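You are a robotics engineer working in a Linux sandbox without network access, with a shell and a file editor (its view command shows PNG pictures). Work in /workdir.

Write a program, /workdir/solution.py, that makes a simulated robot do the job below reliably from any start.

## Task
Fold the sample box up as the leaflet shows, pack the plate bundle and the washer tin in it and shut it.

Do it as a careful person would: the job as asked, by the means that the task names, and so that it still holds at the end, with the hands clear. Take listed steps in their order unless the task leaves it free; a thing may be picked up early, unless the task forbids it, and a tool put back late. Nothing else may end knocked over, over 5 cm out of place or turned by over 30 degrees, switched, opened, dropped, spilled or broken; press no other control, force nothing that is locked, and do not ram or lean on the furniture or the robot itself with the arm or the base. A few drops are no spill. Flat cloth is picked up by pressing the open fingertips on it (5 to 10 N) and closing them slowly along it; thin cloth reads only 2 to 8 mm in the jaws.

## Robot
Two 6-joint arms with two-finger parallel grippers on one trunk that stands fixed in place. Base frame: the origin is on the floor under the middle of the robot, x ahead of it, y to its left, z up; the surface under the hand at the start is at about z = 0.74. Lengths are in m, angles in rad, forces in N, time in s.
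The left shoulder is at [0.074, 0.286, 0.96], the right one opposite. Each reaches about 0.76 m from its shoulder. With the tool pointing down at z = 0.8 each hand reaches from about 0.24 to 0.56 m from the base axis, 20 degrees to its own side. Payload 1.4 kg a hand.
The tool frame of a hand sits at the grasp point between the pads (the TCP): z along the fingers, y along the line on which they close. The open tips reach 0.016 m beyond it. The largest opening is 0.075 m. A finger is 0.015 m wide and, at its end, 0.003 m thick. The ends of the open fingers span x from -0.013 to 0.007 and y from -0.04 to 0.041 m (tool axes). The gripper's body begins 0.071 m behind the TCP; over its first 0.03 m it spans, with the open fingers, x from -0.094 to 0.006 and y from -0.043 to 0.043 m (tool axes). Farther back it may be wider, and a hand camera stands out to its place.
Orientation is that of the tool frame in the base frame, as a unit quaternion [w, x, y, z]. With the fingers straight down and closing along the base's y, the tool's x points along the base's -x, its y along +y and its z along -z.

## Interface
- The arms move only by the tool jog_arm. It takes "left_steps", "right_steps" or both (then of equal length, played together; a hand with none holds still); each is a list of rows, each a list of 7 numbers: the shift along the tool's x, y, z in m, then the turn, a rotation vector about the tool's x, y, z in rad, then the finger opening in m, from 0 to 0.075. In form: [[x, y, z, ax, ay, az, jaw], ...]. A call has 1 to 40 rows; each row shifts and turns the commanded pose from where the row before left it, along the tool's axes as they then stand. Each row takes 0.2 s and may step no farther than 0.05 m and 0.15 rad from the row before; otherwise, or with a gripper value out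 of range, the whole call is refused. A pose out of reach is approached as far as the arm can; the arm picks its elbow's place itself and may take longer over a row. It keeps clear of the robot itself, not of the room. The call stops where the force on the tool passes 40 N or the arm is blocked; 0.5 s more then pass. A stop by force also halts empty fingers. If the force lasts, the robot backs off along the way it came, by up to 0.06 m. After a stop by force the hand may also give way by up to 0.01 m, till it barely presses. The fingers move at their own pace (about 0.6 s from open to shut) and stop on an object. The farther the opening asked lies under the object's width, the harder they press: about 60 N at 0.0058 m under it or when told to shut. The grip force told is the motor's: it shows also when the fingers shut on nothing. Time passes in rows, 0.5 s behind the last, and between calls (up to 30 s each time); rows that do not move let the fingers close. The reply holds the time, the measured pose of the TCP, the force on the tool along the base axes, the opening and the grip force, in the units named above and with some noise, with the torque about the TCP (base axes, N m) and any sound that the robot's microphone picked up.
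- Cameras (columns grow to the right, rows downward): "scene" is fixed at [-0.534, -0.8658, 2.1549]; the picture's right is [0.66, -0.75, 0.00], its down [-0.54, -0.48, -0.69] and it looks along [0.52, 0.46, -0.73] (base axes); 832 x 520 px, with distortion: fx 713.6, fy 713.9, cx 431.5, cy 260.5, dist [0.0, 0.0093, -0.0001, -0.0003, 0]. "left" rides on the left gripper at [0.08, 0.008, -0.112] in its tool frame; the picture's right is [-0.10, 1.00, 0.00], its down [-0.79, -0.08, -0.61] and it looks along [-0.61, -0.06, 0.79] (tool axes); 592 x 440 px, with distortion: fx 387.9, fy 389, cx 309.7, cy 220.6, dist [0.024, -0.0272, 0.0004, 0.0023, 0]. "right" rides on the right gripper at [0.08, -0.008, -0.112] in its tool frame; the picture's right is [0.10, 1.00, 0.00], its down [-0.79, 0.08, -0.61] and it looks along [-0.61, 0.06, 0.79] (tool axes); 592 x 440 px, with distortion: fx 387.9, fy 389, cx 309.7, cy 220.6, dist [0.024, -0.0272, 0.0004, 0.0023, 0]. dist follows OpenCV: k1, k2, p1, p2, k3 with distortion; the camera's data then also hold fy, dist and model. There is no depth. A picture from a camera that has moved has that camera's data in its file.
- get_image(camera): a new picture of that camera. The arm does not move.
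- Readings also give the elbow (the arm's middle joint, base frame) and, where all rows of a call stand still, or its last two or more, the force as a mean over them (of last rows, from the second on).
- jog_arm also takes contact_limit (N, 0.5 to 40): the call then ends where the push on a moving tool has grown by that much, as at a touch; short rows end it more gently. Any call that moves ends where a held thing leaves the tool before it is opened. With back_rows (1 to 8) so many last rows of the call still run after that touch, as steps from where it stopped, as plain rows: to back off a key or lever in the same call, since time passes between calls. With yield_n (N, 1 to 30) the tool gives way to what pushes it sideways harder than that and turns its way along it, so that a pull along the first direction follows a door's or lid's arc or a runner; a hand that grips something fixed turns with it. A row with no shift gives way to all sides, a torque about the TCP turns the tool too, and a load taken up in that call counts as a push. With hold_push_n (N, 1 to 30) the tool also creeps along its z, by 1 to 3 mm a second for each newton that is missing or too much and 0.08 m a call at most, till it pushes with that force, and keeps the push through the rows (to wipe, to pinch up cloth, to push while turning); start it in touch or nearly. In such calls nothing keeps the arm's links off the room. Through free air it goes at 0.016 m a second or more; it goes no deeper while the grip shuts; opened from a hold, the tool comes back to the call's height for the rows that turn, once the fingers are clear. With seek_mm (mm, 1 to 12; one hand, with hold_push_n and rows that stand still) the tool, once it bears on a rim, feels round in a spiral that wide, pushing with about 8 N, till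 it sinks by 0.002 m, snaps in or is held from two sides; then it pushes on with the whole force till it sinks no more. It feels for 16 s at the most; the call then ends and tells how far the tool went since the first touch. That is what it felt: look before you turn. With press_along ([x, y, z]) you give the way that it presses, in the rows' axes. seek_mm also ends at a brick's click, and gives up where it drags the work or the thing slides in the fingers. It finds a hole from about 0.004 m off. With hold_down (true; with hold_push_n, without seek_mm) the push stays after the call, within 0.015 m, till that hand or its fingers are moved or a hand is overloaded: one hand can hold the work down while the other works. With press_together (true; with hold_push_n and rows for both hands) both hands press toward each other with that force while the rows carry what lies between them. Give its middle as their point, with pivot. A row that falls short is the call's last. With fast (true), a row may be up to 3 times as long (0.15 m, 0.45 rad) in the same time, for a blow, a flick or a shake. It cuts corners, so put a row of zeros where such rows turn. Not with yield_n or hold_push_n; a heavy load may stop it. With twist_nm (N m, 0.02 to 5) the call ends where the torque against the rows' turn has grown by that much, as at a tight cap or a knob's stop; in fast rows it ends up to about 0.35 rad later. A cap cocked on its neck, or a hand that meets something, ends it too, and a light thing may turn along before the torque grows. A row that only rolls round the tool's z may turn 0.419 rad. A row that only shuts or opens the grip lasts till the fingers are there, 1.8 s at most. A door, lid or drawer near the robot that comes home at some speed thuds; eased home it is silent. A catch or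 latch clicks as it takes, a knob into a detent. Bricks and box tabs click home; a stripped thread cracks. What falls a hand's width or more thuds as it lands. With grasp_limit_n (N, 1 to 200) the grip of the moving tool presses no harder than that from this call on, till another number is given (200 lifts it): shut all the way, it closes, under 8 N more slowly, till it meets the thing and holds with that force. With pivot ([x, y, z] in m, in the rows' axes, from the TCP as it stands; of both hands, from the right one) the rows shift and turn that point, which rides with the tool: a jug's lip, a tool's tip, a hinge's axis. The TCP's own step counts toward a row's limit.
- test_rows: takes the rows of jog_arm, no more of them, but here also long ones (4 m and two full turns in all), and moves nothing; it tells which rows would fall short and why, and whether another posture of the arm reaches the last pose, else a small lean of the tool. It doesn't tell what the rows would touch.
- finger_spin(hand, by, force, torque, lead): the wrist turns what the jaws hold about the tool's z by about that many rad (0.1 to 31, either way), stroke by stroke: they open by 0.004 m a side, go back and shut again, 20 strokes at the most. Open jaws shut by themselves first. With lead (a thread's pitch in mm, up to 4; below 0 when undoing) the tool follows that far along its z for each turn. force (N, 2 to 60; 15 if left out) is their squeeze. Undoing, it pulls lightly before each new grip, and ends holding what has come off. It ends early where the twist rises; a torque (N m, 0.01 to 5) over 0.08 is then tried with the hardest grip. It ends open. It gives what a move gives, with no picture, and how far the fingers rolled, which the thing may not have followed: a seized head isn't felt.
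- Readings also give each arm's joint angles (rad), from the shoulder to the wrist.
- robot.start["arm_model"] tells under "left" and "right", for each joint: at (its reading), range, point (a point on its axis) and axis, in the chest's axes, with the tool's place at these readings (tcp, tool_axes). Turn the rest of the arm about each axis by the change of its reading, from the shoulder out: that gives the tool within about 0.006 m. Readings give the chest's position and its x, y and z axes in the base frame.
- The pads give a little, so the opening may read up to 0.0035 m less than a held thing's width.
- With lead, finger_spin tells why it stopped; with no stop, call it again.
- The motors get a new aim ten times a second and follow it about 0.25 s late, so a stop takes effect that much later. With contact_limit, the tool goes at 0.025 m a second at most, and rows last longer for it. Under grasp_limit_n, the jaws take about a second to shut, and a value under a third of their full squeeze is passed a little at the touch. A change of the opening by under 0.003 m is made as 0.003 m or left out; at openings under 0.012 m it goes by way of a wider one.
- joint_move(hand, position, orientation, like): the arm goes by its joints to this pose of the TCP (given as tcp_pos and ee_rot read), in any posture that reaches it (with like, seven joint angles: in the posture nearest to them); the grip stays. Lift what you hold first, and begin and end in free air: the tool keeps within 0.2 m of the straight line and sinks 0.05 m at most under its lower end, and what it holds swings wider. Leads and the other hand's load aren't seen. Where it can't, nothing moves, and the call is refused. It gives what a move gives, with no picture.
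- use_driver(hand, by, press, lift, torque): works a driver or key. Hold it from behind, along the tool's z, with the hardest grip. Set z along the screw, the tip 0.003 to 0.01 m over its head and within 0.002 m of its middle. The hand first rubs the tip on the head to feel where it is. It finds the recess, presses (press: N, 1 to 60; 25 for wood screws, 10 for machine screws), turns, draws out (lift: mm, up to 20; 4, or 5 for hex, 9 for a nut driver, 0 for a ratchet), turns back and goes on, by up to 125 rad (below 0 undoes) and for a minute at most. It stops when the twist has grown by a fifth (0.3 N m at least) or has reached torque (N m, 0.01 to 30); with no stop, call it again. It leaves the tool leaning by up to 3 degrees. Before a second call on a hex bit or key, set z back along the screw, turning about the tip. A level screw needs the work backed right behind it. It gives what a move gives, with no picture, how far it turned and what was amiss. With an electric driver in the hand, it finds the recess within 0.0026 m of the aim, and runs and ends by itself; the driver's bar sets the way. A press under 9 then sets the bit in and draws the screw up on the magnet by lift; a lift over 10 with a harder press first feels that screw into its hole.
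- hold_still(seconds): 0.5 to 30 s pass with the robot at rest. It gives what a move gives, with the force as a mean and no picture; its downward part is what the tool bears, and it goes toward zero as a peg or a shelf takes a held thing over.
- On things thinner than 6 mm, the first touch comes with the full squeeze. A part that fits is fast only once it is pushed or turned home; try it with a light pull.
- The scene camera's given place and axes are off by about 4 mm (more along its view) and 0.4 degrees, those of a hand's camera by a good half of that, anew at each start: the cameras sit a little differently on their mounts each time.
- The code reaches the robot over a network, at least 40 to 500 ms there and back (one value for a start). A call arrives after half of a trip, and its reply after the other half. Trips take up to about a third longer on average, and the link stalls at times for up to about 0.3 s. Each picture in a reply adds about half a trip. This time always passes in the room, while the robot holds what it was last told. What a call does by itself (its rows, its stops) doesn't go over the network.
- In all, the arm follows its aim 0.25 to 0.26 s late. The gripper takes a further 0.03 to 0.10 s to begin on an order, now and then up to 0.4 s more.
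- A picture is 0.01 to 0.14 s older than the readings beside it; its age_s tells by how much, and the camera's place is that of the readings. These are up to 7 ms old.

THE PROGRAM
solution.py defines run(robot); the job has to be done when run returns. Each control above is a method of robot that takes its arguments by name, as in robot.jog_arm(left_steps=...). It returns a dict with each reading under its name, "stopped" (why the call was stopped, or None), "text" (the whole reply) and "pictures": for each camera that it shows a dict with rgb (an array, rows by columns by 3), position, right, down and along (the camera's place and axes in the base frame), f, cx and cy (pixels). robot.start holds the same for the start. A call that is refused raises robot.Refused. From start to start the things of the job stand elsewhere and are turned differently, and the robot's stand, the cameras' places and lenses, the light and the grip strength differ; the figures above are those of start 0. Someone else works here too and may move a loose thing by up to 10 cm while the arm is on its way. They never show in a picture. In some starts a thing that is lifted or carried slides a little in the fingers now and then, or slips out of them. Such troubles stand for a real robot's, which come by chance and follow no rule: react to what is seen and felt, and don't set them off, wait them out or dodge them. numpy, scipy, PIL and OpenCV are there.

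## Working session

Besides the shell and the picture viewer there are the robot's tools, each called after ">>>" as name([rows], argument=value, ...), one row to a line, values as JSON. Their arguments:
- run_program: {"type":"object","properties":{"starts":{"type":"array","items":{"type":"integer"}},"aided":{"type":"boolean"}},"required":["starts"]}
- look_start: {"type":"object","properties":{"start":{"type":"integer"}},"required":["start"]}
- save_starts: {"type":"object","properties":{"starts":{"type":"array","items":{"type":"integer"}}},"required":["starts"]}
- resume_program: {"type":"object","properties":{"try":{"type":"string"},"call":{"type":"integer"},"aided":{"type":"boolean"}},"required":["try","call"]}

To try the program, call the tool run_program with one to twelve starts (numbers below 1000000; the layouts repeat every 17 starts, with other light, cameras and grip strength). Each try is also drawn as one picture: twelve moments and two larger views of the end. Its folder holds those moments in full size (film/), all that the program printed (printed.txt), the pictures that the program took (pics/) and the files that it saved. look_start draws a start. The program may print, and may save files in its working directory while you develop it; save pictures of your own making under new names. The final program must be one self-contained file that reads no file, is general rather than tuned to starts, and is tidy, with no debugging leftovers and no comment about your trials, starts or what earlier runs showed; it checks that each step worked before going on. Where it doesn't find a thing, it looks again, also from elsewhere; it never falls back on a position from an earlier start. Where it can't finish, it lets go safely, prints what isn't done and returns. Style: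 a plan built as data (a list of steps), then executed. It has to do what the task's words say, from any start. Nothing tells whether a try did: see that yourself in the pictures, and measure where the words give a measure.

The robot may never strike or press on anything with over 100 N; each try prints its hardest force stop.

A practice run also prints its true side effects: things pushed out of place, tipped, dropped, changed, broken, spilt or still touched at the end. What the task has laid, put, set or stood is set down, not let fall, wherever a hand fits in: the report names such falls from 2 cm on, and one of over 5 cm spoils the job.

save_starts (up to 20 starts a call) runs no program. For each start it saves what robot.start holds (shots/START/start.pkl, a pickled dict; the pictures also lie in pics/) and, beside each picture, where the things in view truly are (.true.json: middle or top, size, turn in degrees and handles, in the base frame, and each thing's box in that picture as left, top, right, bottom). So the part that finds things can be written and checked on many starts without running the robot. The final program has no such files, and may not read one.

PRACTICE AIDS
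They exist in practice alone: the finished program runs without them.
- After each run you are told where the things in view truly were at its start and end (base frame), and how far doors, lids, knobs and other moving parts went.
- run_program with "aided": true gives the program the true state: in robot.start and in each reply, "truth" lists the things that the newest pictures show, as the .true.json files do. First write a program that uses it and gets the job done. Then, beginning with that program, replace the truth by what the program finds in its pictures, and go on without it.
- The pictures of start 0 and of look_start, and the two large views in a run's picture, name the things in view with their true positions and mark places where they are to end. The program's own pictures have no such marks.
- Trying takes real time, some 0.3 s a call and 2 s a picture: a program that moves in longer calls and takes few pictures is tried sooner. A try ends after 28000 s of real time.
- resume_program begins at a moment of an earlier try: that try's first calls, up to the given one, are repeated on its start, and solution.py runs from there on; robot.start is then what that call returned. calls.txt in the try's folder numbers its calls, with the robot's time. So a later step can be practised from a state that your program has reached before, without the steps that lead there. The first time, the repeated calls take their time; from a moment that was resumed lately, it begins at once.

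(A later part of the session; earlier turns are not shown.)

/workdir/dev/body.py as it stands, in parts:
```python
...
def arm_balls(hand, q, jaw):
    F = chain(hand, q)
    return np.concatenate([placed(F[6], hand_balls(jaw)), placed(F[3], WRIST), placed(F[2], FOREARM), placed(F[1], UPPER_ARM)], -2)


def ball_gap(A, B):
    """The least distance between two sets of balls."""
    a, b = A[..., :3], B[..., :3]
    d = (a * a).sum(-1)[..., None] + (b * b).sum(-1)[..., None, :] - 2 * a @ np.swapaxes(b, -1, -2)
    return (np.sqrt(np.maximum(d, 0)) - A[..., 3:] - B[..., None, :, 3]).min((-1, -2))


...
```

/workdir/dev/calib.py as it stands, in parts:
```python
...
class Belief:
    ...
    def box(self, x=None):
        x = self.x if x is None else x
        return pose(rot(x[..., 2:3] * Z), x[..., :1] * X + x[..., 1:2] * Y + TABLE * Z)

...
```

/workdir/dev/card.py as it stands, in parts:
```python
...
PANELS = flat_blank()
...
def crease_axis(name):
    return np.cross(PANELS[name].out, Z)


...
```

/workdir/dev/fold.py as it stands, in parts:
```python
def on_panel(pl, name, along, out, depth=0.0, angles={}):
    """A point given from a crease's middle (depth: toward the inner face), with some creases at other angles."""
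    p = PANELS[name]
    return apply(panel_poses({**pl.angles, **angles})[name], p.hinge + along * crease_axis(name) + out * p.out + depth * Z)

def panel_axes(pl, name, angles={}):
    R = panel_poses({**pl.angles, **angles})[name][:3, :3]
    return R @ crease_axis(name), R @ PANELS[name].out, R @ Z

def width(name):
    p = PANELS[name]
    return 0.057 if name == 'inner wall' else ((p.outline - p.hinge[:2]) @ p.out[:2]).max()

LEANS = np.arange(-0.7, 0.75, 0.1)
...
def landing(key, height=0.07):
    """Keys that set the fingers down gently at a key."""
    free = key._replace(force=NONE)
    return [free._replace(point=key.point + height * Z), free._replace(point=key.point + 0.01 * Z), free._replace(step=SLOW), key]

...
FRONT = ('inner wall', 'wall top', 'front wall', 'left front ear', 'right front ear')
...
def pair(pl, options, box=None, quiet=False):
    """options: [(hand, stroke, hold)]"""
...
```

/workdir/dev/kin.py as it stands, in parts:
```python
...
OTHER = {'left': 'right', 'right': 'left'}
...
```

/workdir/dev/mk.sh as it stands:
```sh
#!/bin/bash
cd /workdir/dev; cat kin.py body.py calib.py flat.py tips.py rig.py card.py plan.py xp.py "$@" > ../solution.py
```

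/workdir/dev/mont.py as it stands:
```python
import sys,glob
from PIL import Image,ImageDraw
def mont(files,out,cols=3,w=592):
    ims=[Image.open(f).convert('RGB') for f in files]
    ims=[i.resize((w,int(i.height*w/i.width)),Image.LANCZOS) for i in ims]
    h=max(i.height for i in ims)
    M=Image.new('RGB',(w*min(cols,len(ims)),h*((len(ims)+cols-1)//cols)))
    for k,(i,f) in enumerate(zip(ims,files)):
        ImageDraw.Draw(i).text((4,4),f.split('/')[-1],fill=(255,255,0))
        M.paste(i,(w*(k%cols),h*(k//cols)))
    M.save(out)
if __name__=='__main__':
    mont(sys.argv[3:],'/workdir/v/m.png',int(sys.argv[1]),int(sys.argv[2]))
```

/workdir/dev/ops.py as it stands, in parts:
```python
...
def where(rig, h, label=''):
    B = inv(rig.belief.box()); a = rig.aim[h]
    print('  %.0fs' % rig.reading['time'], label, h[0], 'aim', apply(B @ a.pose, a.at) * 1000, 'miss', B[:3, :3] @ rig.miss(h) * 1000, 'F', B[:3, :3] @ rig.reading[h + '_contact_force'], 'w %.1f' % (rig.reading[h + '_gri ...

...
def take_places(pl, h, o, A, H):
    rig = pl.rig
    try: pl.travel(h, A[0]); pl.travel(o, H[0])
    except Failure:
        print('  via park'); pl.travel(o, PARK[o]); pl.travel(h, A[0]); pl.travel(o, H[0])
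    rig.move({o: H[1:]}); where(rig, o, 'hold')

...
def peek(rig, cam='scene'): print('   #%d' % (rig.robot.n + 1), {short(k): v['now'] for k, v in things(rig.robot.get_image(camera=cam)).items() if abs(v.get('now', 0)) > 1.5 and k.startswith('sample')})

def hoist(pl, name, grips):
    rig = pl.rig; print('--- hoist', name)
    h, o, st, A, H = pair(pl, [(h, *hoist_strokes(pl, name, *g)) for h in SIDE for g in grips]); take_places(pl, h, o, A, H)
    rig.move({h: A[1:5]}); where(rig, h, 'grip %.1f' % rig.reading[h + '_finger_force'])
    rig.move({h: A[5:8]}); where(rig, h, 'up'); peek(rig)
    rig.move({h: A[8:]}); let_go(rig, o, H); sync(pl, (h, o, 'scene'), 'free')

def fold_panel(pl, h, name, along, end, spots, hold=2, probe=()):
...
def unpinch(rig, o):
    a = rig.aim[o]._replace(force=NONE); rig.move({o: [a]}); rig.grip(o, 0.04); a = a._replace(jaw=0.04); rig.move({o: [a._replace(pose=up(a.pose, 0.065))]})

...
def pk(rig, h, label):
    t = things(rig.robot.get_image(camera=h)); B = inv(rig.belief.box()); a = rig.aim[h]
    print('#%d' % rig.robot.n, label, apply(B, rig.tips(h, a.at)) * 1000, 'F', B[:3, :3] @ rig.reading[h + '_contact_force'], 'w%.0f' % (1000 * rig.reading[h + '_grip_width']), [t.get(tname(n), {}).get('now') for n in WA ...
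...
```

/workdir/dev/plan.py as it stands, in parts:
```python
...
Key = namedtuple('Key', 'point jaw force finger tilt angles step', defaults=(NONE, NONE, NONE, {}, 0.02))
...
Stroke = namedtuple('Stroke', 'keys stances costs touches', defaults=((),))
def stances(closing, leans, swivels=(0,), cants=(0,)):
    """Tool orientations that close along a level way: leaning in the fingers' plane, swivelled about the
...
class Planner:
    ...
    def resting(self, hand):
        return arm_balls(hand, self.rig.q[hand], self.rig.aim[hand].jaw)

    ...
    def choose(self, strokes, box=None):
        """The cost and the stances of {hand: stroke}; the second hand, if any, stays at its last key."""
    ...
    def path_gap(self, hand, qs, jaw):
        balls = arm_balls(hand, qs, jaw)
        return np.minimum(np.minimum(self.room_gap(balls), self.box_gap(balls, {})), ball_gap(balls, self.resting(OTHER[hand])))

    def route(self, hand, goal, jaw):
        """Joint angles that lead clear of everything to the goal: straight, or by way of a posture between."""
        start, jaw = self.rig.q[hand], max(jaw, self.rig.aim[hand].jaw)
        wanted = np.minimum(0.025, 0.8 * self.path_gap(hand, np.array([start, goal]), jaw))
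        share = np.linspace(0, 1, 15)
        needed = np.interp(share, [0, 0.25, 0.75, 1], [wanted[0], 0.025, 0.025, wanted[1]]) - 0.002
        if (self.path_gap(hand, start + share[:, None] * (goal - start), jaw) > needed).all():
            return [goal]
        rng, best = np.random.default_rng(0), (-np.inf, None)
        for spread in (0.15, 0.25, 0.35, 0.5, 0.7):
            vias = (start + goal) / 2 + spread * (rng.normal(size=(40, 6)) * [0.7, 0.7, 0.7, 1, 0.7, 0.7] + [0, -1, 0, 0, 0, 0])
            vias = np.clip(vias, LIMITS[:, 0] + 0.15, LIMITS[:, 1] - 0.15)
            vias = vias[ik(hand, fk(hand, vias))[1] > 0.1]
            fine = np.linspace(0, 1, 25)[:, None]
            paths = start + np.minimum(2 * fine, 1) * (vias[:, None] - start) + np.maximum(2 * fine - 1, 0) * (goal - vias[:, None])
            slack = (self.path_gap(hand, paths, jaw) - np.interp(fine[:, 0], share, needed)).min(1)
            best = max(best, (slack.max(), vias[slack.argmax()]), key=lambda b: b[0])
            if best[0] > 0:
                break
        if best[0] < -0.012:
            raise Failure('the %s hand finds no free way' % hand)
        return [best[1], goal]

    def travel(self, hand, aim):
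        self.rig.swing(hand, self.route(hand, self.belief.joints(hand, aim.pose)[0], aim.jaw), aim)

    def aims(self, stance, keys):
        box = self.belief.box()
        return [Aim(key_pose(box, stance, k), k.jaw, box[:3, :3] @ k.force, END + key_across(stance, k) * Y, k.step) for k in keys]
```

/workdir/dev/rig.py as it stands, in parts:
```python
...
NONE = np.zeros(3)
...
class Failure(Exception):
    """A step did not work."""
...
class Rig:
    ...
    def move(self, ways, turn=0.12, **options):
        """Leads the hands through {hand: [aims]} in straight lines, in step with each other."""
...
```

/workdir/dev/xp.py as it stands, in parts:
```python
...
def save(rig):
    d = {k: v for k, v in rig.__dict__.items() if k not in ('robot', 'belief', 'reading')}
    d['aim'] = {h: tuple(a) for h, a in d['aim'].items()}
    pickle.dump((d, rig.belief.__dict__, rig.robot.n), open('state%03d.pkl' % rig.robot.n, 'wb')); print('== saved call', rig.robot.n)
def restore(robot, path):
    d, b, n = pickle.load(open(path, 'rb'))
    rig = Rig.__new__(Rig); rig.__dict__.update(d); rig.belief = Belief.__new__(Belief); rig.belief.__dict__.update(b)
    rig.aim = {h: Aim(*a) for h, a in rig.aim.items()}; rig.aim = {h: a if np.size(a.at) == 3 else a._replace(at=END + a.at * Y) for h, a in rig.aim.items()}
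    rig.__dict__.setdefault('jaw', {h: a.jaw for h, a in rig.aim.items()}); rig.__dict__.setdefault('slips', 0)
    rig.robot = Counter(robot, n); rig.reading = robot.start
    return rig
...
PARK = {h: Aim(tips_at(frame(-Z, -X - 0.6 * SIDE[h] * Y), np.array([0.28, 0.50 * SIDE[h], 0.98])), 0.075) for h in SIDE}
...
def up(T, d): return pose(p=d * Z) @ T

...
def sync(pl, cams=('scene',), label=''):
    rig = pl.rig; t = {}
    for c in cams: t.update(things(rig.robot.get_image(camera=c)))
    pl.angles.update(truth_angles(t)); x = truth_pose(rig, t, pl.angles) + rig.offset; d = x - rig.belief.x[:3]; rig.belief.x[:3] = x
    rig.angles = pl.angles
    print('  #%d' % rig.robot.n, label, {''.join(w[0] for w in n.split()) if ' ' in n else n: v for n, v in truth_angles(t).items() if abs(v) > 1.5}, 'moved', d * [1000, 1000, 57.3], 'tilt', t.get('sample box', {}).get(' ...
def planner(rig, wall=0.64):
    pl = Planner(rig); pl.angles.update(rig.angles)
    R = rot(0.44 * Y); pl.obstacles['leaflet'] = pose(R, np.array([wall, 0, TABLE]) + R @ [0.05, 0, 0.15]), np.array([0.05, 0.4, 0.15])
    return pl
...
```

```bash
cd /workdir/dev; cat > e30.py <<'E'
def run(robot):
    rig = restore(robot, '/workdir/runs/054_start11/state185.pkl'); pl = planner(rig, 0.66); h = 'left'; o = 'right'; B = rig.belief.box()
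    print(list(robot.start.keys()))
    a = rig.aim[h]._replace(force=NONE); rig.move({h: [a._replace(pose=up(a.pose, 0.06), step=0.01)]}, grasp_limit_n=200); sync(pl, (h, o, 'scene'))
    st = Stroke(landing(Key(np.array([0.035, -0.0775, 0.059]), 0.0, -3 * Z), 0.03), *stances(Y, LEANS), FRONT)
    cost, R = pl.choose({h: st}); A = pl.aims(R[h], st.keys); print(cost, R[h])
    rig.move({h: A}); pk(rig, h, 'on')
    for F in (7, 12, 18, 25):
        rig.move({h: [A[-1]._replace(force=-F * Z)] * 2}); print(rig.reading['text'][-200:].replace('\n', '|')); pk(rig, h, 'press %d' % F)
    rig.move({h: [A[2], A[0]]}); pk(rig, h, 'off')
    unpinch(rig, o); sync(pl, (h, o, 'scene')); save(rig)
E
./mk.sh fold.py ops.py e30.py
```

```text
(no output)
```

>>> resume_program(try="054_start11", call=185, aided=true)

```text
start 11: the program ran to its end; ended at 510 s after 22 calls; force stops 0; side effects: none; picture: runs/055_start11/film.png
truly, at the start (base frame, m): sample box middle [0.434, 0.087, 0.741], turned -180.0 degrees; plate bundle middle [0.375, -0.301, 0.748], turned -54.0 degrees; sample box inside top [0.434, 0.085, 0.743], turned -180.0 degrees; washer tin middle [0.567, -0.323, 0.748], turned -119.0 degrees; folded work shirt middle [0.49, 0.546, 0.769], turned -89.0 degrees; sample box inner wall middle [0.434, 0.257, 0.741], turned to -0.0 degrees (shut 90.0, open 0.0); sample box right front ear middle [0.32, 0.194, 0.741], turned to -0.0 degrees (shut 90.0, open 0.0); folded work shirt middle [0.507, 0.551, 0.749], turned -91.0 degrees; sample box wall top middle [0.434, 0.227, 0.741], turned to -0.0 degrees (shut 90.0, open 0.0); sample box front wall middle [0.434, 0.196, 0.741], turned to -0.0 degrees (shut 90.0, open 0.0); top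 tool cabinet drawer middle [-0.1, -0.717, 0.872], slid to 0.0 (shut 0.0, open 0.375); sample box lid flap middle [0.435, -0.226, 0.741], turned to 0.0 degrees (shut 90.0, open 0.0); sample box right side middle [0.32, 0.087, 0.741], turned to -0.0 degrees (shut 90.0, open 0.0); sample box left front ear middle [0.548, 0.195, 0.741], turned to -0.0 degrees (shut 90.0, open 0.0); second tool cabinet drawer middle [-0.1, -0.717, 0.779], slid to 0.0 (shut 0.0, open 0.375); sample box right lid wing middle [0.331, -0.13, 0.741], turned to 0.0 degrees (shut 90.0, open 0.0)
truly, at the end (base frame, m): sample box middle [0.395, 0.087, 0.741], turned -177.0 degrees; plate bundle middle [0.375, -0.301, 0.748], turned -54.0 degrees; sample box inside top [0.395, 0.085, 0.743], turned -177.0 degrees; washer tin middle [0.567, -0.323, 0.748], turned -119.0 degrees; sample box wall top middle [0.39, 0.166, 0.796], turned to 90.5 degrees (shut 90.0, open 0.0); sample box inner wall middle [0.391, 0.162, 0.769], turned to 88.7 degrees (shut 90.0, open 0.0); sample box right front ear middle [0.333, 0.162, 0.769], turned to 89.6 degrees (shut 90.0, open 0.0); sample box front wall middle [0.39, 0.169, 0.769], turned to 89.5 degrees (shut 90.0, open 0.0); sample box right back ear middle [0.343, 0.003, 0.769], turned to 85.1 degrees (shut 90.0, open 0.0); sample box right side middle [0.309, 0.082, 0.769], turned to 89.8 degrees (shut 90.0, open 0.0); sample box left front ear middle [0.448, 0.169, 0.769], turned to 89.6 degrees (shut 90.0, open 0.0); sample box back wall middle [0.402, -0.022, 0.742], turned to 0.0 degrees (shut 90.0, open 0.0); sample box left side middle [0.482, 0.092, 0.769], turned to 89.2 degrees (shut 90.0, open 0.0); sample box left back ear middle [0.458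, 0.01, 0.769], turned to 85.8 degrees (shut 90.0, open 0.0); sample box right lid wing middle [0.305, -0.135, 0.742], turned to 1.1 degrees (shut 90.0, open 0.0); sample box lid middle [0.408, -0.126, 0.742], turned to -0.0 degrees (shut 90.0, open 0.0)
truly, parts that move: sample box inner wall turns from 90 (shut) to 0 (open) degrees: -0 at the start, -0 to 108.4 on the way, 88.7 at the end; sample box right front ear turns from 90 (shut) to 0 (open) degrees: -0 at the start, -0 to 90 on the way, 89.6 at the end; sample box wall top turns from 90 (shut) to 0 (open) degrees: -0 at the start, -0 to 97.4 on the way, 90.5 at the end; sample box front wall turns from 90 (shut) to 0 (open) degrees: -0 at the start, -0 to 90.5 on the way, 89.5 at the end; top tool cabinet drawer slides from 0 (shut) to 375 (open) mm: 0 at the start, 0 to 0 on the way, 0 at the end; sample box lid flap turns from 90 (shut) to 0 (open) degrees: 0 at the start, 0 to 0 on the way, 0 at the end; sample box right side turns from 90 (shut) to 0 (open) degrees: -0 at the start, -0 to 90.1 on the way, 89.8 at the end; sample box left front ear turns from 90 (shut) to 0 (open) degrees: -0 at the start, -0 to 90.6 on the way, 89.6 at the end
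['stopped', 'text', 'time', 'left_tcp_pos', 'left_ee_rot', 'left_contact_force', 'left_torque', 'left_grip_width', 'left_finger_force', 'left_joint angles', 'left_elbow', 'right_tcp_pos', 'right_ee_rot', 'right_contact_force', 'right_torque', 'right_grip_width', 'right_finger_force', 'right_joint angles', 'right_elbow', 'chest position', 'chest axes', 'taken', 'truth', 'pictures', 'arm_model']
  #189  {'fw': 89.6, 'wt': 78.6, 'iw': 100.6, 'rs': 89.9, 'rfe': 89.6, 'rbe': 85.1, 'ls': 88.6, 'lfe': 89.6, 'lbe': 85.8} moved [0.9 0.  0.3] tilt 0
0.004999999999999987 [[ 1.   0.   0.1]
 [ 0.  -1.   0. ]
 [ 0.1  0.  -1. ]]
#191 on [ 36.  -77.6  59.6] F [1.  0.1 1.9] w0 [89.6, 80.4, 98.8, 88.7, 89.9] grip 41
 [0.17, -0.1691, 1.1768]|left joints allow a turn about the tool's z of: [1.396, -1.047]|chest position: [-0.0002, -0.0001, 0.96]|chest axes: [[1.0, 0.0, 0.0002], [0.0, 1.0, 0.0], [-0.0002, 0.0, 1.0]]
#193 press 7 [ 36.1 -77.7  59.2] F [ 0.1 -1.6  7.4] w0 [89.6, 80.4, 98.8, 88.7, 89.9] grip 40
 -0.1691, 1.1768]|left joints allow a turn about the tool's z of: [2.443, -1.222]|chest position: [-0.0002, -0.0002, 0.96]|chest axes: [[1.0, 0.0, 0.0003], [0.0, 1.0, 0.0001], [-0.0003, -0.0001, 1.0]]
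#195 press 12 [ 36.5 -78.1  59.2] F [-0.3  0.  12.4] w0 [89.6, 80.5, 98.6, 88.7, 89.8] grip 39
 -0.1691, 1.1768]|left joints allow a turn about the tool's z of: [2.443, -1.745]|chest position: [-0.0003, -0.0002, 0.96]|chest axes: [[1.0, 0.0, 0.0003], [0.0, 1.0, 0.0001], [-0.0003, -0.0001, 1.0]]
#197 press 18 [ 36.7 -78.4  58.6] F [-0.5  0.5 15.9] w0 [89.6, 85.6, 93.6, 89.0, 89.8] grip 40
 -0.1691, 1.1768]|left joints allow a turn about the tool's z of: [2.443, -1.745]|chest position: [-0.0004, -0.0002, 0.96]|chest axes: [[1.0, 0.0, 0.0004], [0.0, 1.0, 0.0001], [-0.0004, -0.0001, 1.0]]
#199 press 25 [ 37.6 -78.1  58. ] F [ 0.8  0.2 23.4] w0 [89.6, 90.3, 88.9, 89.2, 89.8] grip 40
#201 off [ 35.3 -77.5  89.8] F [ 0.2 -0.5 -0.6] w0 [89.5, 90.5, 88.7, 89.2, 89.8] grip 41
  #207  {'fw': 89.5, 'wt': 90.5, 'iw': 88.7, 'rs': 89.8, 'rfe': 89.6, 'rbe': 85.1, 'ls': 89.2, 'lfe': 89.6, 'lbe': 85.8} moved [ 0.5 -0.3 -0.3] tilt 0
== saved call 207
```

```bash
cd /workdir/dev; cat > e30.py <<'E'
def run(robot):
    rig = restore(robot, '/workdir/runs/055_start11/state207.pkl'); pl = planner(rig, 0.66)
    hoist(pl, 'left wing', [('right side', -0.035, (b, 0.021)) for b in (-0.02, 0.01)]); save(rig)
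    hoist(pl, 'right wing', [('left side', 0.035, (b, 0.021)) for b in (0.02, -0.01)]); save(rig)
    hoist(pl, 'flap', [('right side', -0.035, (0, 0.021), 30), ('left side', 0.035, (0, 0.021), 30)]); save(rig)
    fold_panel(pl, 'right', 'left wing', 0.02, 168, [(0.02, 0.16, 'lid'), (0.04, 0.16, 'lid'), (0, 0.11, 'back wall')], hold=4); save(rig)
    fold_panel(pl, 'right', 'right wing', -0.02, 168, [(-0.02, 0.16, 'lid'), (0.0, 0.16, 'lid'), (0, 0.11, 'back wall')], hold=4); save(rig)
    fold_panel(pl, 'right', 'flap', -0.035, 170, [(0, 0.16, 'lid'), (0, 0.19, 'lid'), (0, 0.11, 'back wall')], hold=4); save(rig)
E
./mk.sh fold.py ops.py e30.py
```

```text
(no output)
```

>>> resume_program(try="055_start11", call=207, aided=true)

```text
start 11: the program crashed; ended at 517 s after 2 calls; force stops 0; side effects: none; picture: runs/056_start11/film.png
truly, at the start (base frame, m): sample box middle [0.434, 0.087, 0.741], turned -180.0 degrees; plate bundle middle [0.375, -0.301, 0.748], turned -54.0 degrees; sample box inside top [0.434, 0.085, 0.743], turned -180.0 degrees; washer tin middle [0.567, -0.323, 0.748], turned -119.0 degrees; folded work shirt middle [0.49, 0.546, 0.769], turned -89.0 degrees; sample box inner wall middle [0.434, 0.257, 0.741], turned to -0.0 degrees (shut 90.0, open 0.0); sample box right front ear middle [0.32, 0.194, 0.741], turned to -0.0 degrees (shut 90.0, open 0.0); folded work shirt middle [0.507, 0.551, 0.749], turned -91.0 degrees; sample box wall top middle [0.434, 0.227, 0.741], turned to -0.0 degrees (shut 90.0, open 0.0); sample box front wall middle [0.434, 0.196, 0.741], turned to -0.0 degrees (shut 90.0, open 0.0); top tool cabinet drawer middle [-0.1, -0.717, 0.872], slid to 0.0 (shut 0.0, open 0.375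); sample box lid flap middle [0.435, -0.226, 0.741], turned to 0.0 degrees (shut 90.0, open 0.0); sample box right side middle [0.32, 0.087, 0.741], turned to -0.0 degrees (shut 90.0, open 0.0); sample box left front ear middle [0.548, 0.195, 0.741], turned to -0.0 degrees (shut 90.0, open 0.0); second tool cabinet drawer middle [-0.1, -0.717, 0.779], slid to 0.0 (shut 0.0, open 0.375); sample box right lid wing middle [0.331, -0.13, 0.741], turned to 0.0 degrees (shut 90.0, open 0.0)
truly, at the end (base frame, m): sample box middle [0.395, 0.087, 0.741], turned -177.0 degrees; plate bundle middle [0.375, -0.301, 0.748], turned -54.0 degrees; sample box inside top [0.395, 0.085, 0.743], turned -177.0 degrees; washer tin middle [0.567, -0.323, 0.748], turned -119.0 degrees; sample box right back ear middle [0.343, 0.003, 0.769], turned to 85.1 degrees (shut 90.0, open 0.0); sample box right side middle [0.309, 0.082, 0.769], turned to 89.8 degrees (shut 90.0, open 0.0); sample box wall top middle [0.39, 0.166, 0.796], turned to 90.5 degrees (shut 90.0, open 0.0); sample box inner wall middle [0.391, 0.162, 0.769], turned to 88.7 degrees (shut 90.0, open 0.0); sample box front wall middle [0.39, 0.169, 0.769], turned to 89.5 degrees (shut 90.0, open 0.0); sample box left side middle [0.482, 0.092, 0.769], turned to 89.2 degrees (shut 90.0, open 0.0); sample box right front ear middle [0.333, 0.162, 0.769], turned to 89.6 degrees (shut 90.0, open 0.0); sample box left back ear middle [0.458, 0.01, 0.769], turned to 85.8 degrees (shut 90.0, open 0.0); sample box left front ear middle [0.448, 0.169, 0.769], turned to 89.6 degrees (shut 90.0, open 0.0); sample box back wall middle [0.402, -0.022, 0.742], turned to 0.0 degrees (shut 90.0, open 0.0); sample box right lid wing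 middle [0.305, -0.135, 0.742], turned to 1.1 degrees (shut 90.0, open 0.0); sample box lid middle [0.408, -0.126, 0.742], turned to -0.0 degrees (shut 90.0, open 0.0)
truly, parts that move: sample box inner wall turns from 90 (shut) to 0 (open) degrees: -0 at the start, -0 to 101.5 on the way, 88.7 at the end; sample box right front ear turns from 90 (shut) to 0 (open) degrees: -0 at the start, -0 to 89.6 on the way, 89.6 at the end; sample box wall top turns from 90 (shut) to 0 (open) degrees: -0 at the start, -0 to 90.5 on the way, 90.5 at the end; sample box front wall turns from 90 (shut) to 0 (open) degrees: -0 at the start, -0 to 89.6 on the way, 89.5 at the end; top tool cabinet drawer slides from 0 (shut) to 375 (open) mm: 0 at the start, 0 to 0 on the way, 0 at the end; sample box lid flap turns from 90 (shut) to 0 (open) degrees: 0 at the start, 0 to 0 on the way, 0 at the end; sample box right side turns from 90 (shut) to 0 (open) degrees: -0 at the start, -0 to 89.9 on the way, 89.8 at the end; sample box left front ear turns from 90 (shut) to 0 (open) degrees: -0 at the start, -0 to 89.7 on the way, 89.6 at the end
 wing
pair left cost 0.18 [ 0.   0.6 -0.8] [ 0.  -0.8 -0.6] hold [-103.2  193.     3. ] [-0.  0. -1.] [ 0.4 -0.9 -0. ] time 1.1
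Traceback (most recent call last):
  File "solution.py", line 1097, in run
    hoist(pl, 'left wing', [('right side', -0.035, (b, 0.021)) for b in (-0.02, 0.01)]); save(rig)
    ~~~~~^^^^^^^^^^^^^^^^^^^^^^^^^^^^^^^^^^^^^^^^^^^^^^^^^^^^^^^^^^^^^^^^^^^^^^^^^^^^^^
  File "solution.py", line 1051, in hoist
    h, o, st, A, H = pair(pl, [(h, *hoist_strokes(pl, name, *g)) for h in SIDE for g in grips]); take_places(pl, h, o, A, H)
                                                                                                 ~~~~~~~~~~~^^^^^^^^^^^^^^^^
  File "solution.py", line 1035, in take_places
    try: pl.travel(h, A[0]); pl.travel(o, H[0])
         ~~~~~~~~~^^^^^^^^^
  File "solution.py", line 751, in travel
    self.rig.swing(hand, self.route(hand, self.belief.joints(hand, aim.pose)[0], aim.jaw), aim)
    ~~~~~~~~~~~~~~^^^^^^^^^^^^^^^^^^^^^^^^^^^^^^^^^^^^^^^^^^^^^^^^^^^^^^^^^^^^^^^^^^^^^^^^^^^^^
  File "solution.py", line 561, in swing
    self.play({hand: (np.array(qs[1:]), [aim.jaw] * len(qs), np.zeros((len(qs) - 1, 6)))})
    ~~~~~~~~~^^^^^^^^^^^^^^^^^^^^^^^^^^^^^^^^^^^^^^^^^^^^^^^^^^^^^^^^^^^^^^^^^^^^^^^^^^^^^
  File "solution.py", line 525, in play
    self.send({h: list(zip(self.commands(h, qs, forces), jaws)) for h, (qs, jaws, forces) in tracks.items()}, **options)
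    ~~~~~~~~~^^^^^^^^^^^^^^^^^^^^^^^^^^^^^^^^^^^^^^^^^^^^^^^^^^^^^^^^^^^^^^^^^^^^^^^^^^^^^^^^^^^^^^^^^^^^^^^^^^^^^^^^^^^
  File "solution.py", line 520, in send
    self.settle()
    ~~~~~~~~~~~^^
  File "solution.py", line 480, in settle
    self.anchor(h)
    ~~~~~~~~~~~^^^
  File "solution.py", line 474, in anchor
    self.reading = self.robot.joint_move(hand=hand, position=T[:3, 3].tolist(), orientation=[w, x, y, z])
                   ~~~~~~~~~~~~~~~~~~~~~^^^^^^^^^^^^^^^^^^^^^^^^^^^^^^^^^^^^^^^^^^^^^^^^^^^^^^^^^^^^^^^^^
  File "solution.py", line 765, in g
    s.n += 1; r = f(**kw)
                  ~^^^^^^
Refused: it found no way there; nothing moved
```

```bash
cd /workdir; head -8 runs/056_start11/printed.txt | cut -c1-400; tail -4 runs/056_start11/calls.txt; python3 dev/mont.py 2 640 $(ls runs/056_start11/film/* | tail -2)
```

```text
--- hoist left wing
pair left cost 0.18 [ 0.   0.6 -0.8] [ 0.  -0.8 -0.6] hold [-103.2  193.     3. ] [-0.  0. -1.] [ 0.4 -0.9 -0. ] time 1.1
Traceback (most recent call last):
  File "solution.py", line 1097, in run
205 508.1 s get_image
206 508.6 s get_image
207 509.2 s get_image
208 516.7 s jog_arm
```

View /workdir/v/m.png

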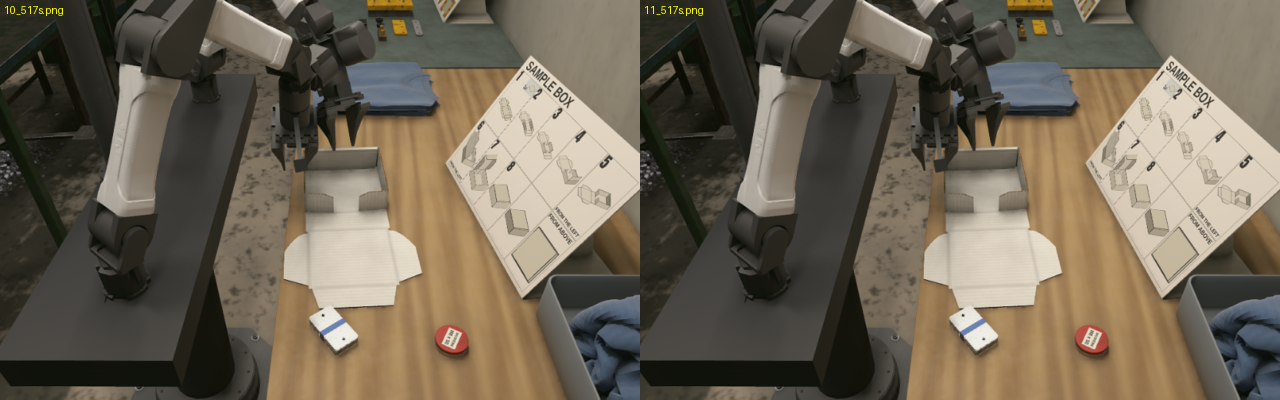

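```bash
cd /workdir/dev; python3 - <<'E'
s=open('plan.py').read()
s=s.replace("""        wanted = np.minimum(0.025, 0.8 * self.path_gap(hand, np.array([start, goal]), jaw))
""","""        if ball_gap(arm_balls(hand, goal, jaw), self.resting(OTHER[hand])) < 0.012:
            raise Failure('the other arm is in the way')
        wanted = np.minimum(0.025, 0.8 * self.path_gap(hand, np.array([start, goal]), jaw))
""")
open('plan.py','w').write(s)
s=open('ops.py').read()
s=s.replace("""    try: pl.travel(h, A[0]); pl.travel(o, H[0])
    except Failure:
        print('  via park'); pl.travel(o, PARK[o]); pl.travel(h, A[0]); pl.travel(o, H[0])
""","""    try: pl.travel(h, A[0]); pl.travel(o, H[0])
    except Failure:
        try: print('  other first'); pl.travel(o, H[0]); pl.travel(h, A[0])
        except Failure: print('  via park'); pl.travel(o, PARK[o]); pl.travel(h, A[0]); pl.travel(o, H[0])
""")
open('ops.py','w').write(s)
E
./mk.sh fold.py ops.py e30.py
```

```text
(no output)
```

>>> resume_program(try="055_start11", call=207, aided=true)

```text
start 11: the program ran to its end; ended at 730 s after 66 calls; force stops 0; side effects: none; picture: runs/057_start11/film.png
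truly, at the start (base frame, m): sample box middle [0.434, 0.087, 0.741], turned -180.0 degrees; plate bundle middle [0.375, -0.301, 0.748], turned -54.0 degrees; sample box inside top [0.434, 0.085, 0.743], turned -180.0 degrees; washer tin middle [0.567, -0.323, 0.748], turned -119.0 degrees; folded work shirt middle [0.49, 0.546, 0.769], turned -89.0 degrees; sample box inner wall middle [0.434, 0.257, 0.741], turned to -0.0 degrees (shut 90.0, open 0.0); sample box right front ear middle [0.32, 0.194, 0.741], turned to -0.0 degrees (shut 90.0, open 0.0); folded work shirt middle [0.507, 0.551, 0.749], turned -91.0 degrees; sample box wall top middle [0.434, 0.227, 0.741], turned to -0.0 degrees (shut 90.0, open 0.0); sample box front wall middle [0.434, 0.196, 0.741], turned to -0.0 degrees (shut 90.0, open 0.0); top tool cabinet drawer middle [-0.1, -0.717, 0.872], slid to 0.0 (shut 0.0, open 0.375); sample box lid flap middle [0.435, -0.226, 0.741], turned to 0.0 degrees (shut 90.0, open 0.0); sample box right side middle [0.32, 0.087, 0.741], turned to -0.0 degrees (shut 90.0, open 0.0); sample box left front ear middle [0.548, 0.195, 0.741], turned to -0.0 degrees (shut 90.0, open 0.0); second tool cabinet drawer middle [-0.1, -0.717, 0.779], slid to 0.0 (shut 0.0, open 0.375); sample box right lid wing middle [0.331, -0.13, 0.741], turned to 0.0 degrees (shut 90.0, open 0.0)
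truly, at the end (base frame, m): sample box middle [0.394, 0.089, 0.742], turned -174.0 degrees; plate bundle middle [0.375, -0.301, 0.748], turned -54.0 degrees; sample box inside top [0.395, 0.087, 0.743], turned -174.0 degrees; washer tin middle [0.567, -0.323, 0.748], turned -119.0 degrees; sample box left back ear middle [0.46, 0.015, 0.769], turned to 86.1 degrees (shut 90.0, open 0.0); sample box back wall middle [0.407, -0.02, 0.742], turned to -0.0 degrees (shut 90.0, open 0.0); sample box right back ear middle [0.347, 0.002, 0.769], turned to 84.7 degrees (shut 90.0, open 0.0); sample box lid flap middle [0.427, -0.195, 0.764], turned to 101.5 degrees (shut 90.0, open 0.0); sample box left lid wing middle [0.496, -0.118, 0.762], turned to 101.4 degrees (shut 90.0, open 0.0); sample box lid middle [0.418, -0.123, 0.741], turned to 0.0 degrees (shut 90.0, open 0.0); sample box left side middle [0.48, 0.098, 0.769], turned to 90.8 degrees (shut 90.0, open 0.0); sample box right side middle [0.308, 0.079, 0.769], turned to 89.7 degrees (shut 90.0, open 0.0); sample box right lid wing middle [0.316, -0.138, 0.745], turned to 9.2 degrees (shut 90.0, open 0.0); sample box wall top middle [0.386, 0.167, 0.797], turned to 90.4 degrees (shut 90.0, open 0.0); sample box inner wall middle [0.386, 0.163, 0.769], turned to 88.9 degrees (shut 90.0, open 0.0); sample box right front ear middle [0.329, 0.16, 0.769], turned to 89.6 degrees (shut 90.0, open 0.0)
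truly, parts that move: sample box inner wall turns from 90 (shut) to 0 (open) degrees: -0 at the start, -0 to 88.9 on the way, 88.9 at the end; sample box right front ear turns from 90 (shut) to 0 (open) degrees: -0 at the start, -0 to 89.6 on the way, 89.6 at the end; sample box wall top turns from 90 (shut) to 0 (open) degrees: -0 at the start, -0 to 90.5 on the way, 90.4 at the end; sample box front wall turns from 90 (shut) to 0 (open) degrees: -0 at the start, -0 to 89.5 on the way, 89.5 at the end; top tool cabinet drawer slides from 0 (shut) to 375 (open) mm: 0 at the start, 0 to 0 on the way, 0 at the end; sample box lid flap turns from 90 (shut) to 0 (open) degrees: 0 at the start, 0 to 172 on the way, 101.5 at the end; sample box right side turns from 90 (shut) to 0 (open) degrees: -0 at the start, -0 to 90.4 on the way, 89.7 at the end; sample box left front ear turns from 90 (shut) to 0 (open) degrees: -0 at the start, -0 to 89.6 on the way, 89.6 at the end
2] F [ 1.   0.1 -0.2] w 2.0 lag 3mm 0deg
  592s up l aim [ 86.4  84.8 156.5] miss [-0.5 -0.3 -3. ] F [ 3.7 -2.3 -2.5] w 2.0 lag 5mm 0deg
   #235 {'lf': 29.1, 'rs': 90.1, 'rbe': 84.8, 'lid': 2.6, 'bw': -2.1, 'rlw': 6.8, 'llw': 8.5, 'iw': 88.8, 'wt': 90.4, 'lbe': 85.5, 'ls': 90.9}
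  #240 free {'wt': 90.4, 'iw': 88.8, 'flap': 6.4, 'rs': 89.9, 'rw': 6.8, 'rfe': 89.6, 'rbe': 84.8, 'ls': 90.9, 'lw': 8.5, 'lbe': 85.4} moved [ 0.4  0.  -0. ] tilt 0
== saved call 240
--- left wing
pair right cost 0.63 [-0.1 -0.6 -0.8] [ 0.1  0.8 -0.6] hold [  0. 110.   3.] [ 0.2  0.1 -1. ] [0.8 0.6 0.2] time 1.4
  618s hold l aim [ -0.  110.    4.6] miss [ 2.   1.4 -1.2] F [ 0.2  1.3 23.4] w 50.0 lag 94mm 13deg
  down r 0.9
  626s  r aim [-48.  233.   12.9] miss [ 5.5  2.6 -2.3] F [1.1 0.4 7.7] w 20.7 lag 31mm 6deg
  #246 want 168 {'iw': 88.8, 'flap': 6.4, 'rs': 89.8, 'rw': 6.8, 'rfe': 89.6, 'rbe': 84.8, 'ls': 90.9, 'lw': 172.0, 'lbe': 85.4} moved [ 0.1 -0.1 -0.2] tilt 0
  #251 free {'wt': 90.4, 'iw': 88.8, 'flap': 6.4, 'rs': 89.8, 'rw': 6.8, 'rbe': 84.8, 'ls': 90.9, 'lw': 101.5, 'lfe': 89.6, 'lbe': 85.4} moved [ 0.2 -0.1 -0.1] tilt 0
== saved call 251
--- right wing
pair right cost 0.05 [ 0.  -0.3 -1. ] [ 0.  -1.   0.3] hold [  0. 110.   3.] [-0.1  0.  -1. ] [ 0.9 -0.4 -0.1] time 14.7
  668s hold l aim [ -0.  110.    3.2] miss [ 2.8  1.1 -1.8] F [-1.   1.  22.7] w 50.0 lag 84mm 10deg
  down r -2.7
  675s  r aim [ 48. 233.  10.] miss [ 0.8 10.4 -5.1] F [3.7 0.4 3.6] w 20.7 lag 9mm 1deg
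  #257 want 168 {'wt': 90.4, 'iw': 88.8, 'flap': 6.4, 'rs': 89.8, 'rw': 9.1, 'rfe': 89.6, 'rbe': 84.8, 'ls': 90.8, 'lw': 101.4, 'lbe': 89.4} moved [-1.7  1.4  3.1] tilt 0
  #262 free {'wt': 90.4, 'iw': 88.8, 'flap': 6.5, 'rs': 89.8, 'rw': 9.1, 'rfe': 89.6, 'rbe': 84.8, 'ls': 90.8, 'lw': 101.4, 'lbe': 86.2} moved [-0.1 -0.2  0. ] tilt 0
== saved call 262
--- flap
pair right cost 0.05 [-0.2  0.  -1. ] [ 1.   0.  -0.2] hold [  0. 110.   3.] [ 0.2  0.1 -1. ] [0.8 0.6 0.2] time 7.7
  708s hold l aim [  0.  110.    4.6] miss [ 2.6  2.  -0.8] F [ 0.3  0.2 23.2] w 49.8 lag 95mm 13deg
  down r 0.9
  716s  r aim [-35.  256.   10.2] miss [ 0.5 -4.2 -2. ] F [ 0.1 -0.   6. ] w 20.4 lag 20mm 3deg
  #268 want 170 {'flap': 172.0, 'rs': 89.8, 'rw': 9.1, 'rbe': 84.8, 'ls': 90.8, 'lw': 101.4, 'lbe': 86.1} moved [-0.3  0.2  0.1] tilt 0
  #273 free {'wt': 90.4, 'iw': 88.9, 'flap': 101.5, 'rs': 89.7, 'rw': 9.2, 'rfe': 89.6, 'rbe': 84.7, 'ls': 90.8, 'lw': 101.4, 'lbe': 86.1} moved [ 0.1 -0.  -0. ] tilt 0
== saved call 273
```

```bash
cd /workdir; head -32 runs/057_start11/printed.txt | cut -c1-260; ls runs/057_start11 runs/057_start11/film; ls runs/057_start11/pics | grep png | tr '\n' ' '
```

```text
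--- hoist left wing
pair left cost 0.18 [ 0.   0.6 -0.8] [ 0.  -0.8 -0.6] hold [-103.2  193.     3. ] [-0.  0. -1.] [ 0.4 -0.9 -0. ] time 0.9
  other first
  527s hold r aim [-103.2  193.     3. ] miss [-1.1  2.1 -0.2] F [ 0.2 -0.3 21.1] w 29.9 lag 89mm 12deg
  530s grip 60.2 l aim [86.6 35.  33.9] miss [ 1.7 -0.5 -1.5] F [ 0.3 -0.6  0.7] w 2.0 lag 2mm 0deg
  534s up l aim [ 36.  35. 127.] miss [-0.9 -2.  -1.1] F [ 0.6 -0.6 -1.2] w 2.0 lag 5mm 1deg
   #213 {'llw': 34.3, 'rs': 90.2, 'rbe': 85.1, 'lid': 2.3, 'rfe': 89.6, 'lbe': 85.8, 'bw': -2.6, 'iw': 88.8, 'wt': 90.5, 'fw': 89.5, 'ls': 89.2}
  #218 free {'fw': 89.5, 'wt': 90.5, 'iw': 88.8, 'rs': 90.2, 'rfe': 89.6, 'rbe': 85.1, 'ls': 89.2, 'lw': 8.5, 'lfe': 89.6, 'lbe': 85.8} moved [ 0.6 -0.2 -0. ] tilt 0
== saved call 218
--- hoist right wing
pair left cost 0.02 [ 0.   0.2 -1. ] [ 0.  -1.  -0.2] hold [103.2 193.    3. ] [-0.  0. -1.] [ 0.8 -0.5 -0. ] time 1.7
  other first
  556s hold r aim [103.2 193.    3. ] miss [ 1.  -0.8  0.1] F [-0.  -0.4 22.6] w 29.9 lag 42mm 7deg
  559s grip 59.8 l aim [-86.9  34.9  33.5] miss [ 0.9  1.5 -0.2] F [0.2 0.2 0.3] w 2.0 lag 5mm 0deg
  563s up l aim [-36.1  34.9 126.8] miss [ 0.8  0.2 -0.4] F [-1.9  2.1 -0.9] w 2.0 lag 5mm 1deg
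   #224 {'rlw': 32.2, 'ls': 91.4, 'lbe': 85.8, 'lid': 2.2, 'rbe': 85.0, 'bw': -3.5, 'iw': 88.8, 'fw': 89.5, 'rs': 90.2, 'llw': 8.5}
  #229 free {'fw': 89.5, 'wt': 90.5, 'iw': 88.8, 'rs': 90.2, 'rw': 6.8, 'rbe': 85.0, 'ls': 90.9, 'lw': 8.5, 'lfe': 89.6, 'lbe': 85.8} moved [-0.   0.3  0.1] tilt 0
== saved call 229
--- hoist flap
pair left cost 0.12 [ 0.   0.5 -0.9] [ 0.  -0.9 -0.5] hold [  0.  310.6   3. ] [ 0.  0. -1.] [-0.1 -1.  -0. ] time 1.2
  584s hold r aim [ -0.  310.6   3. ] miss [ 1.4  0.5 -0.5] F [-0.5  0.  20.9] w 29.9 lag 62mm 11deg
  587s grip 59.9 l aim [86.4 34.8 34.2] miss [ 0.7  0.  -1.2] F [ 1.   0.1 -0.2] w 2.0 lag 3mm 0deg
  592s up l aim [ 86.4  84.8 156.5] miss [-0.5 -0.3 -3. ] F [ 3.7 -2.3 -2.5] w 2.0 lag 5mm 0deg
   #235 {'lf': 29.1, 'rs': 90.1, 'rbe': 84.8, 'lid': 2.6, 'bw': -2.1, 'rlw': 6.8, 'llw': 8.5, 'iw': 88.8, 'wt': 90.4, 'lbe': 85.5, 'ls': 90.9}
  #240 free {'wt': 90.4, 'iw': 88.8, 'flap': 6.4, 'rs': 89.9, 'rw': 6.8, 'rfe': 89.6, 'rbe': 84.8, 'ls': 90.9, 'lw': 8.5, 'lbe': 85.4} moved [ 0.4  0.  -0. ] tilt 0
== saved call 240
--- left wing
pair right cost 0.63 [-0.1 -0.6 -0.8] [ 0.1  0.8 -0.6] hold [  0. 110.   3.] [ 0.2  0.1 -1. ] [0.8 0.6 0.2] time 1.4
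  618s hold l aim [ -0.  110.    4.6] miss [ 2.   1.4 -1.2] F [ 0.2  1.3 23.4] w 50.0 lag 94mm 13deg
  down r 0.9
  626s  r aim [-48.  233.   12.9] miss [ 5.5  2.6 -2.3] F [1.1 0.4 7.7] w 20.7 lag 31mm 6deg
  #246 want 168 {'iw': 88.8, 'flap': 6.4, 'rs': 89.8, 'rw': 6.8, 'rfe': 89.6, 'rbe': 84.8, 'ls': 90.9, 'lw': 172.0, 'lbe': 85.4} moved [ 0.1 -0.1 -0.2] tilt 0
runs/057_start11:
calls.txt
film
film.png
pics
printed.txt
solution.py
state218.pkl
state229.pkl
state240.pkl
state251.pkl
state262.pkl
state273.pkl

runs/057_start11/film:
00_509s.png
01_509s.png
02_543s.png
03_563s.png
04_573s.png
05_592s.png
06_635s.png
07_639s.png
08_675s.png
09_689s.png
10_729s.png
11_730s.png
263_scene.png 269_scene.png 272_left.png 273_right.png 274_scene.png 280_scene.png 283_left.png 284_right.png 285_scene.png 291_scene.png 294_left.png 295_right.png 296_scene.png 302_right.png 307_right.png 308_scene.png 315_right.png 319_right.png 320_scene.png 326_right.png 331_right.png 332_scene.png 
```

View /workdir/runs/057_start11/film.png

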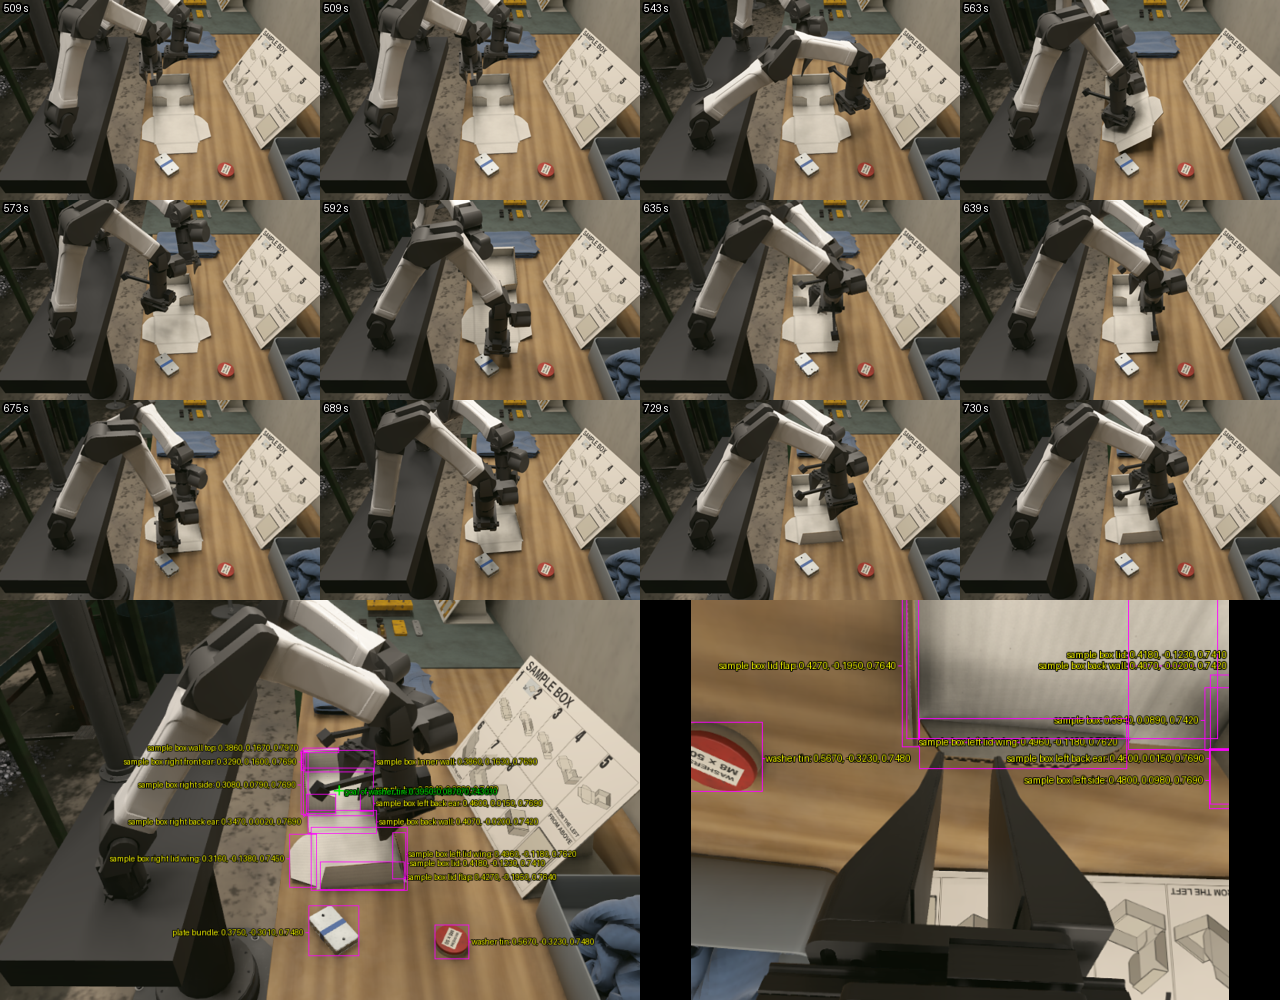

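```bash
cd /workdir/dev; cat >> fold.py <<'E'

def lid_shape(a): return {'back wall': min(a, 90), 'lid': max(a - 90, 0)}

def raise_stroke(pl, wing, end=92):
    along = 0.02 * crease_axis(wing)[1]
    def grip(a, depth=0.022): return on_panel(pl, wing, along, width(wing) - depth, 0, {**lid_shape(a), wing: 92})
    def key(a, jaw, share=0.0, depth=0.022, step=0.012):
        way = (grip(a + 1) - grip(a)) / np.radians(1)
        return Key(grip(a, depth), jaw, share * 0.15 * way / (way @ way), NONE, np.radians(a - 45) * crease_axis('lid'), {**lid_shape(a), wing: 92}, step)
    keys = [key(0, 0.04, depth=-0.04, step=0.02), key(0, 0.04, step=0.02)] + [key(0, 0.001)] * 3
    keys += [key(a, 0.001, 1) for a in np.linspace(12, end, 8)] + [key(a, 0.001) for a in (75, 62, 50)]
    keys += [key(50, 0.04), key(50, 0.04), key(50, 0.04, depth=-0.04, step=0.02)]
    return Stroke(keys, *stances(PANELS[wing].out, LEANS), (wing,))

def front_hold(pl, along, force=8):
    point = on_panel(pl, 'front wall', along, width('front wall') - 0.022, 0.0033)
    keys = [Key(point + 0.065 * Z, 0.04), Key(point, 0.04), Key(point, 0.02), Key(point, 0.007), Key(point, 0.007), Key(point, 0.007, -force * Z)]
    return Stroke(keys, *stances(Y, LEANS), FRONT)

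def shut_stroke(pl):
    keys = []; a0 = pl.angles['back wall'] + pl.angles['lid']
    for i, a in enumerate([a0 - 12, a0 - 12] + list(np.linspace(a0 + 5, 180, 13))):
        shape = lid_shape(a); _, o, n = panel_axes(pl, 'lid', shape)
        edge = on_panel(pl, 'lid', 0, width('lid'), -0.0015, shape)
        point = edge + 0.02 * (-o if a > 90 else -Z) + 0.006 * Y * np.interp(a, [90, 150], [1, 0])
        keys.append(Key(point + (i == 0) * 0.06 * Z, 0.0, (i > 1) * 1.0 * n, NONE, NONE, shape if i > 1 else {}, 0.012))
    return Stroke(keys, *stances(Y, LEANS, np.arange(0, 3.1, 0.3)), ('lid', 'flap'))
E
cat > e30.py <<'E'
WATCH = ['back wall', 'lid', 'flap', 'left wing', 'right wing', 'left back ear', 'right back ear']
def run(robot):
    rig = restore(robot, '/workdir/runs/057_start11/state273.pkl'); pl = planner(rig, 0.66)
    fold_panel(pl, 'right', 'right wing', -0.0, 168, [(-0.02, 0.17, 'lid'), (-0.035, 0.18, 'lid')], hold=4); save(rig)
    assert pl.angles['right wing'] > 80
    h, o, st, A, H = pair(pl, [('right', raise_stroke(pl, w), front_hold(pl, a)) for w in ('left wing', 'right wing') for a in (-0.03, 0.03)]); take_places(pl, h, o, A, H)
    rig.move({h: A[1:5]}); pk(rig, h, 'grip'); rig.move({h: A[5:9]}); pk(rig, 'right', 'half'); rig.move({h: A[9:13]}); peek(rig); rig.robot.hold_still(seconds=8); where(rig, h)
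    rig.move({h: A[13:]}); sync(pl, (h, o, 'scene')); save(rig)
    st = shut_stroke(pl); cost, R = pl.choose({h: st}); A = pl.aims(R[h], st.keys); print('cost', cost, R[h])
    pl.travel(h, A[0]); rig.move({h: A[1:7]}); peek(rig); rig.move({h: A[7:10]}); peek(rig); where(rig, h); save(rig)
    unpinch(rig, o); pl.angles.update(st.keys[9].angles); pl.travel(o, PARK[o])
    for a in A[10:]: rig.move({h: [a]}); where(rig, h); peek(rig)
    save(rig)
    for F in (5, 12, 20): rig.move({h: [A[-1]._replace(force=-F * Z)] * 2}); where(rig, h); peek(rig)
    rig.move({h: [A[-1]._replace(force=NONE), A[-1]._replace(force=NONE, pose=up(A[-1].pose, 0.1))]}); peek(rig); rig.robot.hold_still(seconds=8); peek(rig); save(rig)
E
./mk.sh fold.py ops.py e30.py
```

```text
(no output)
```

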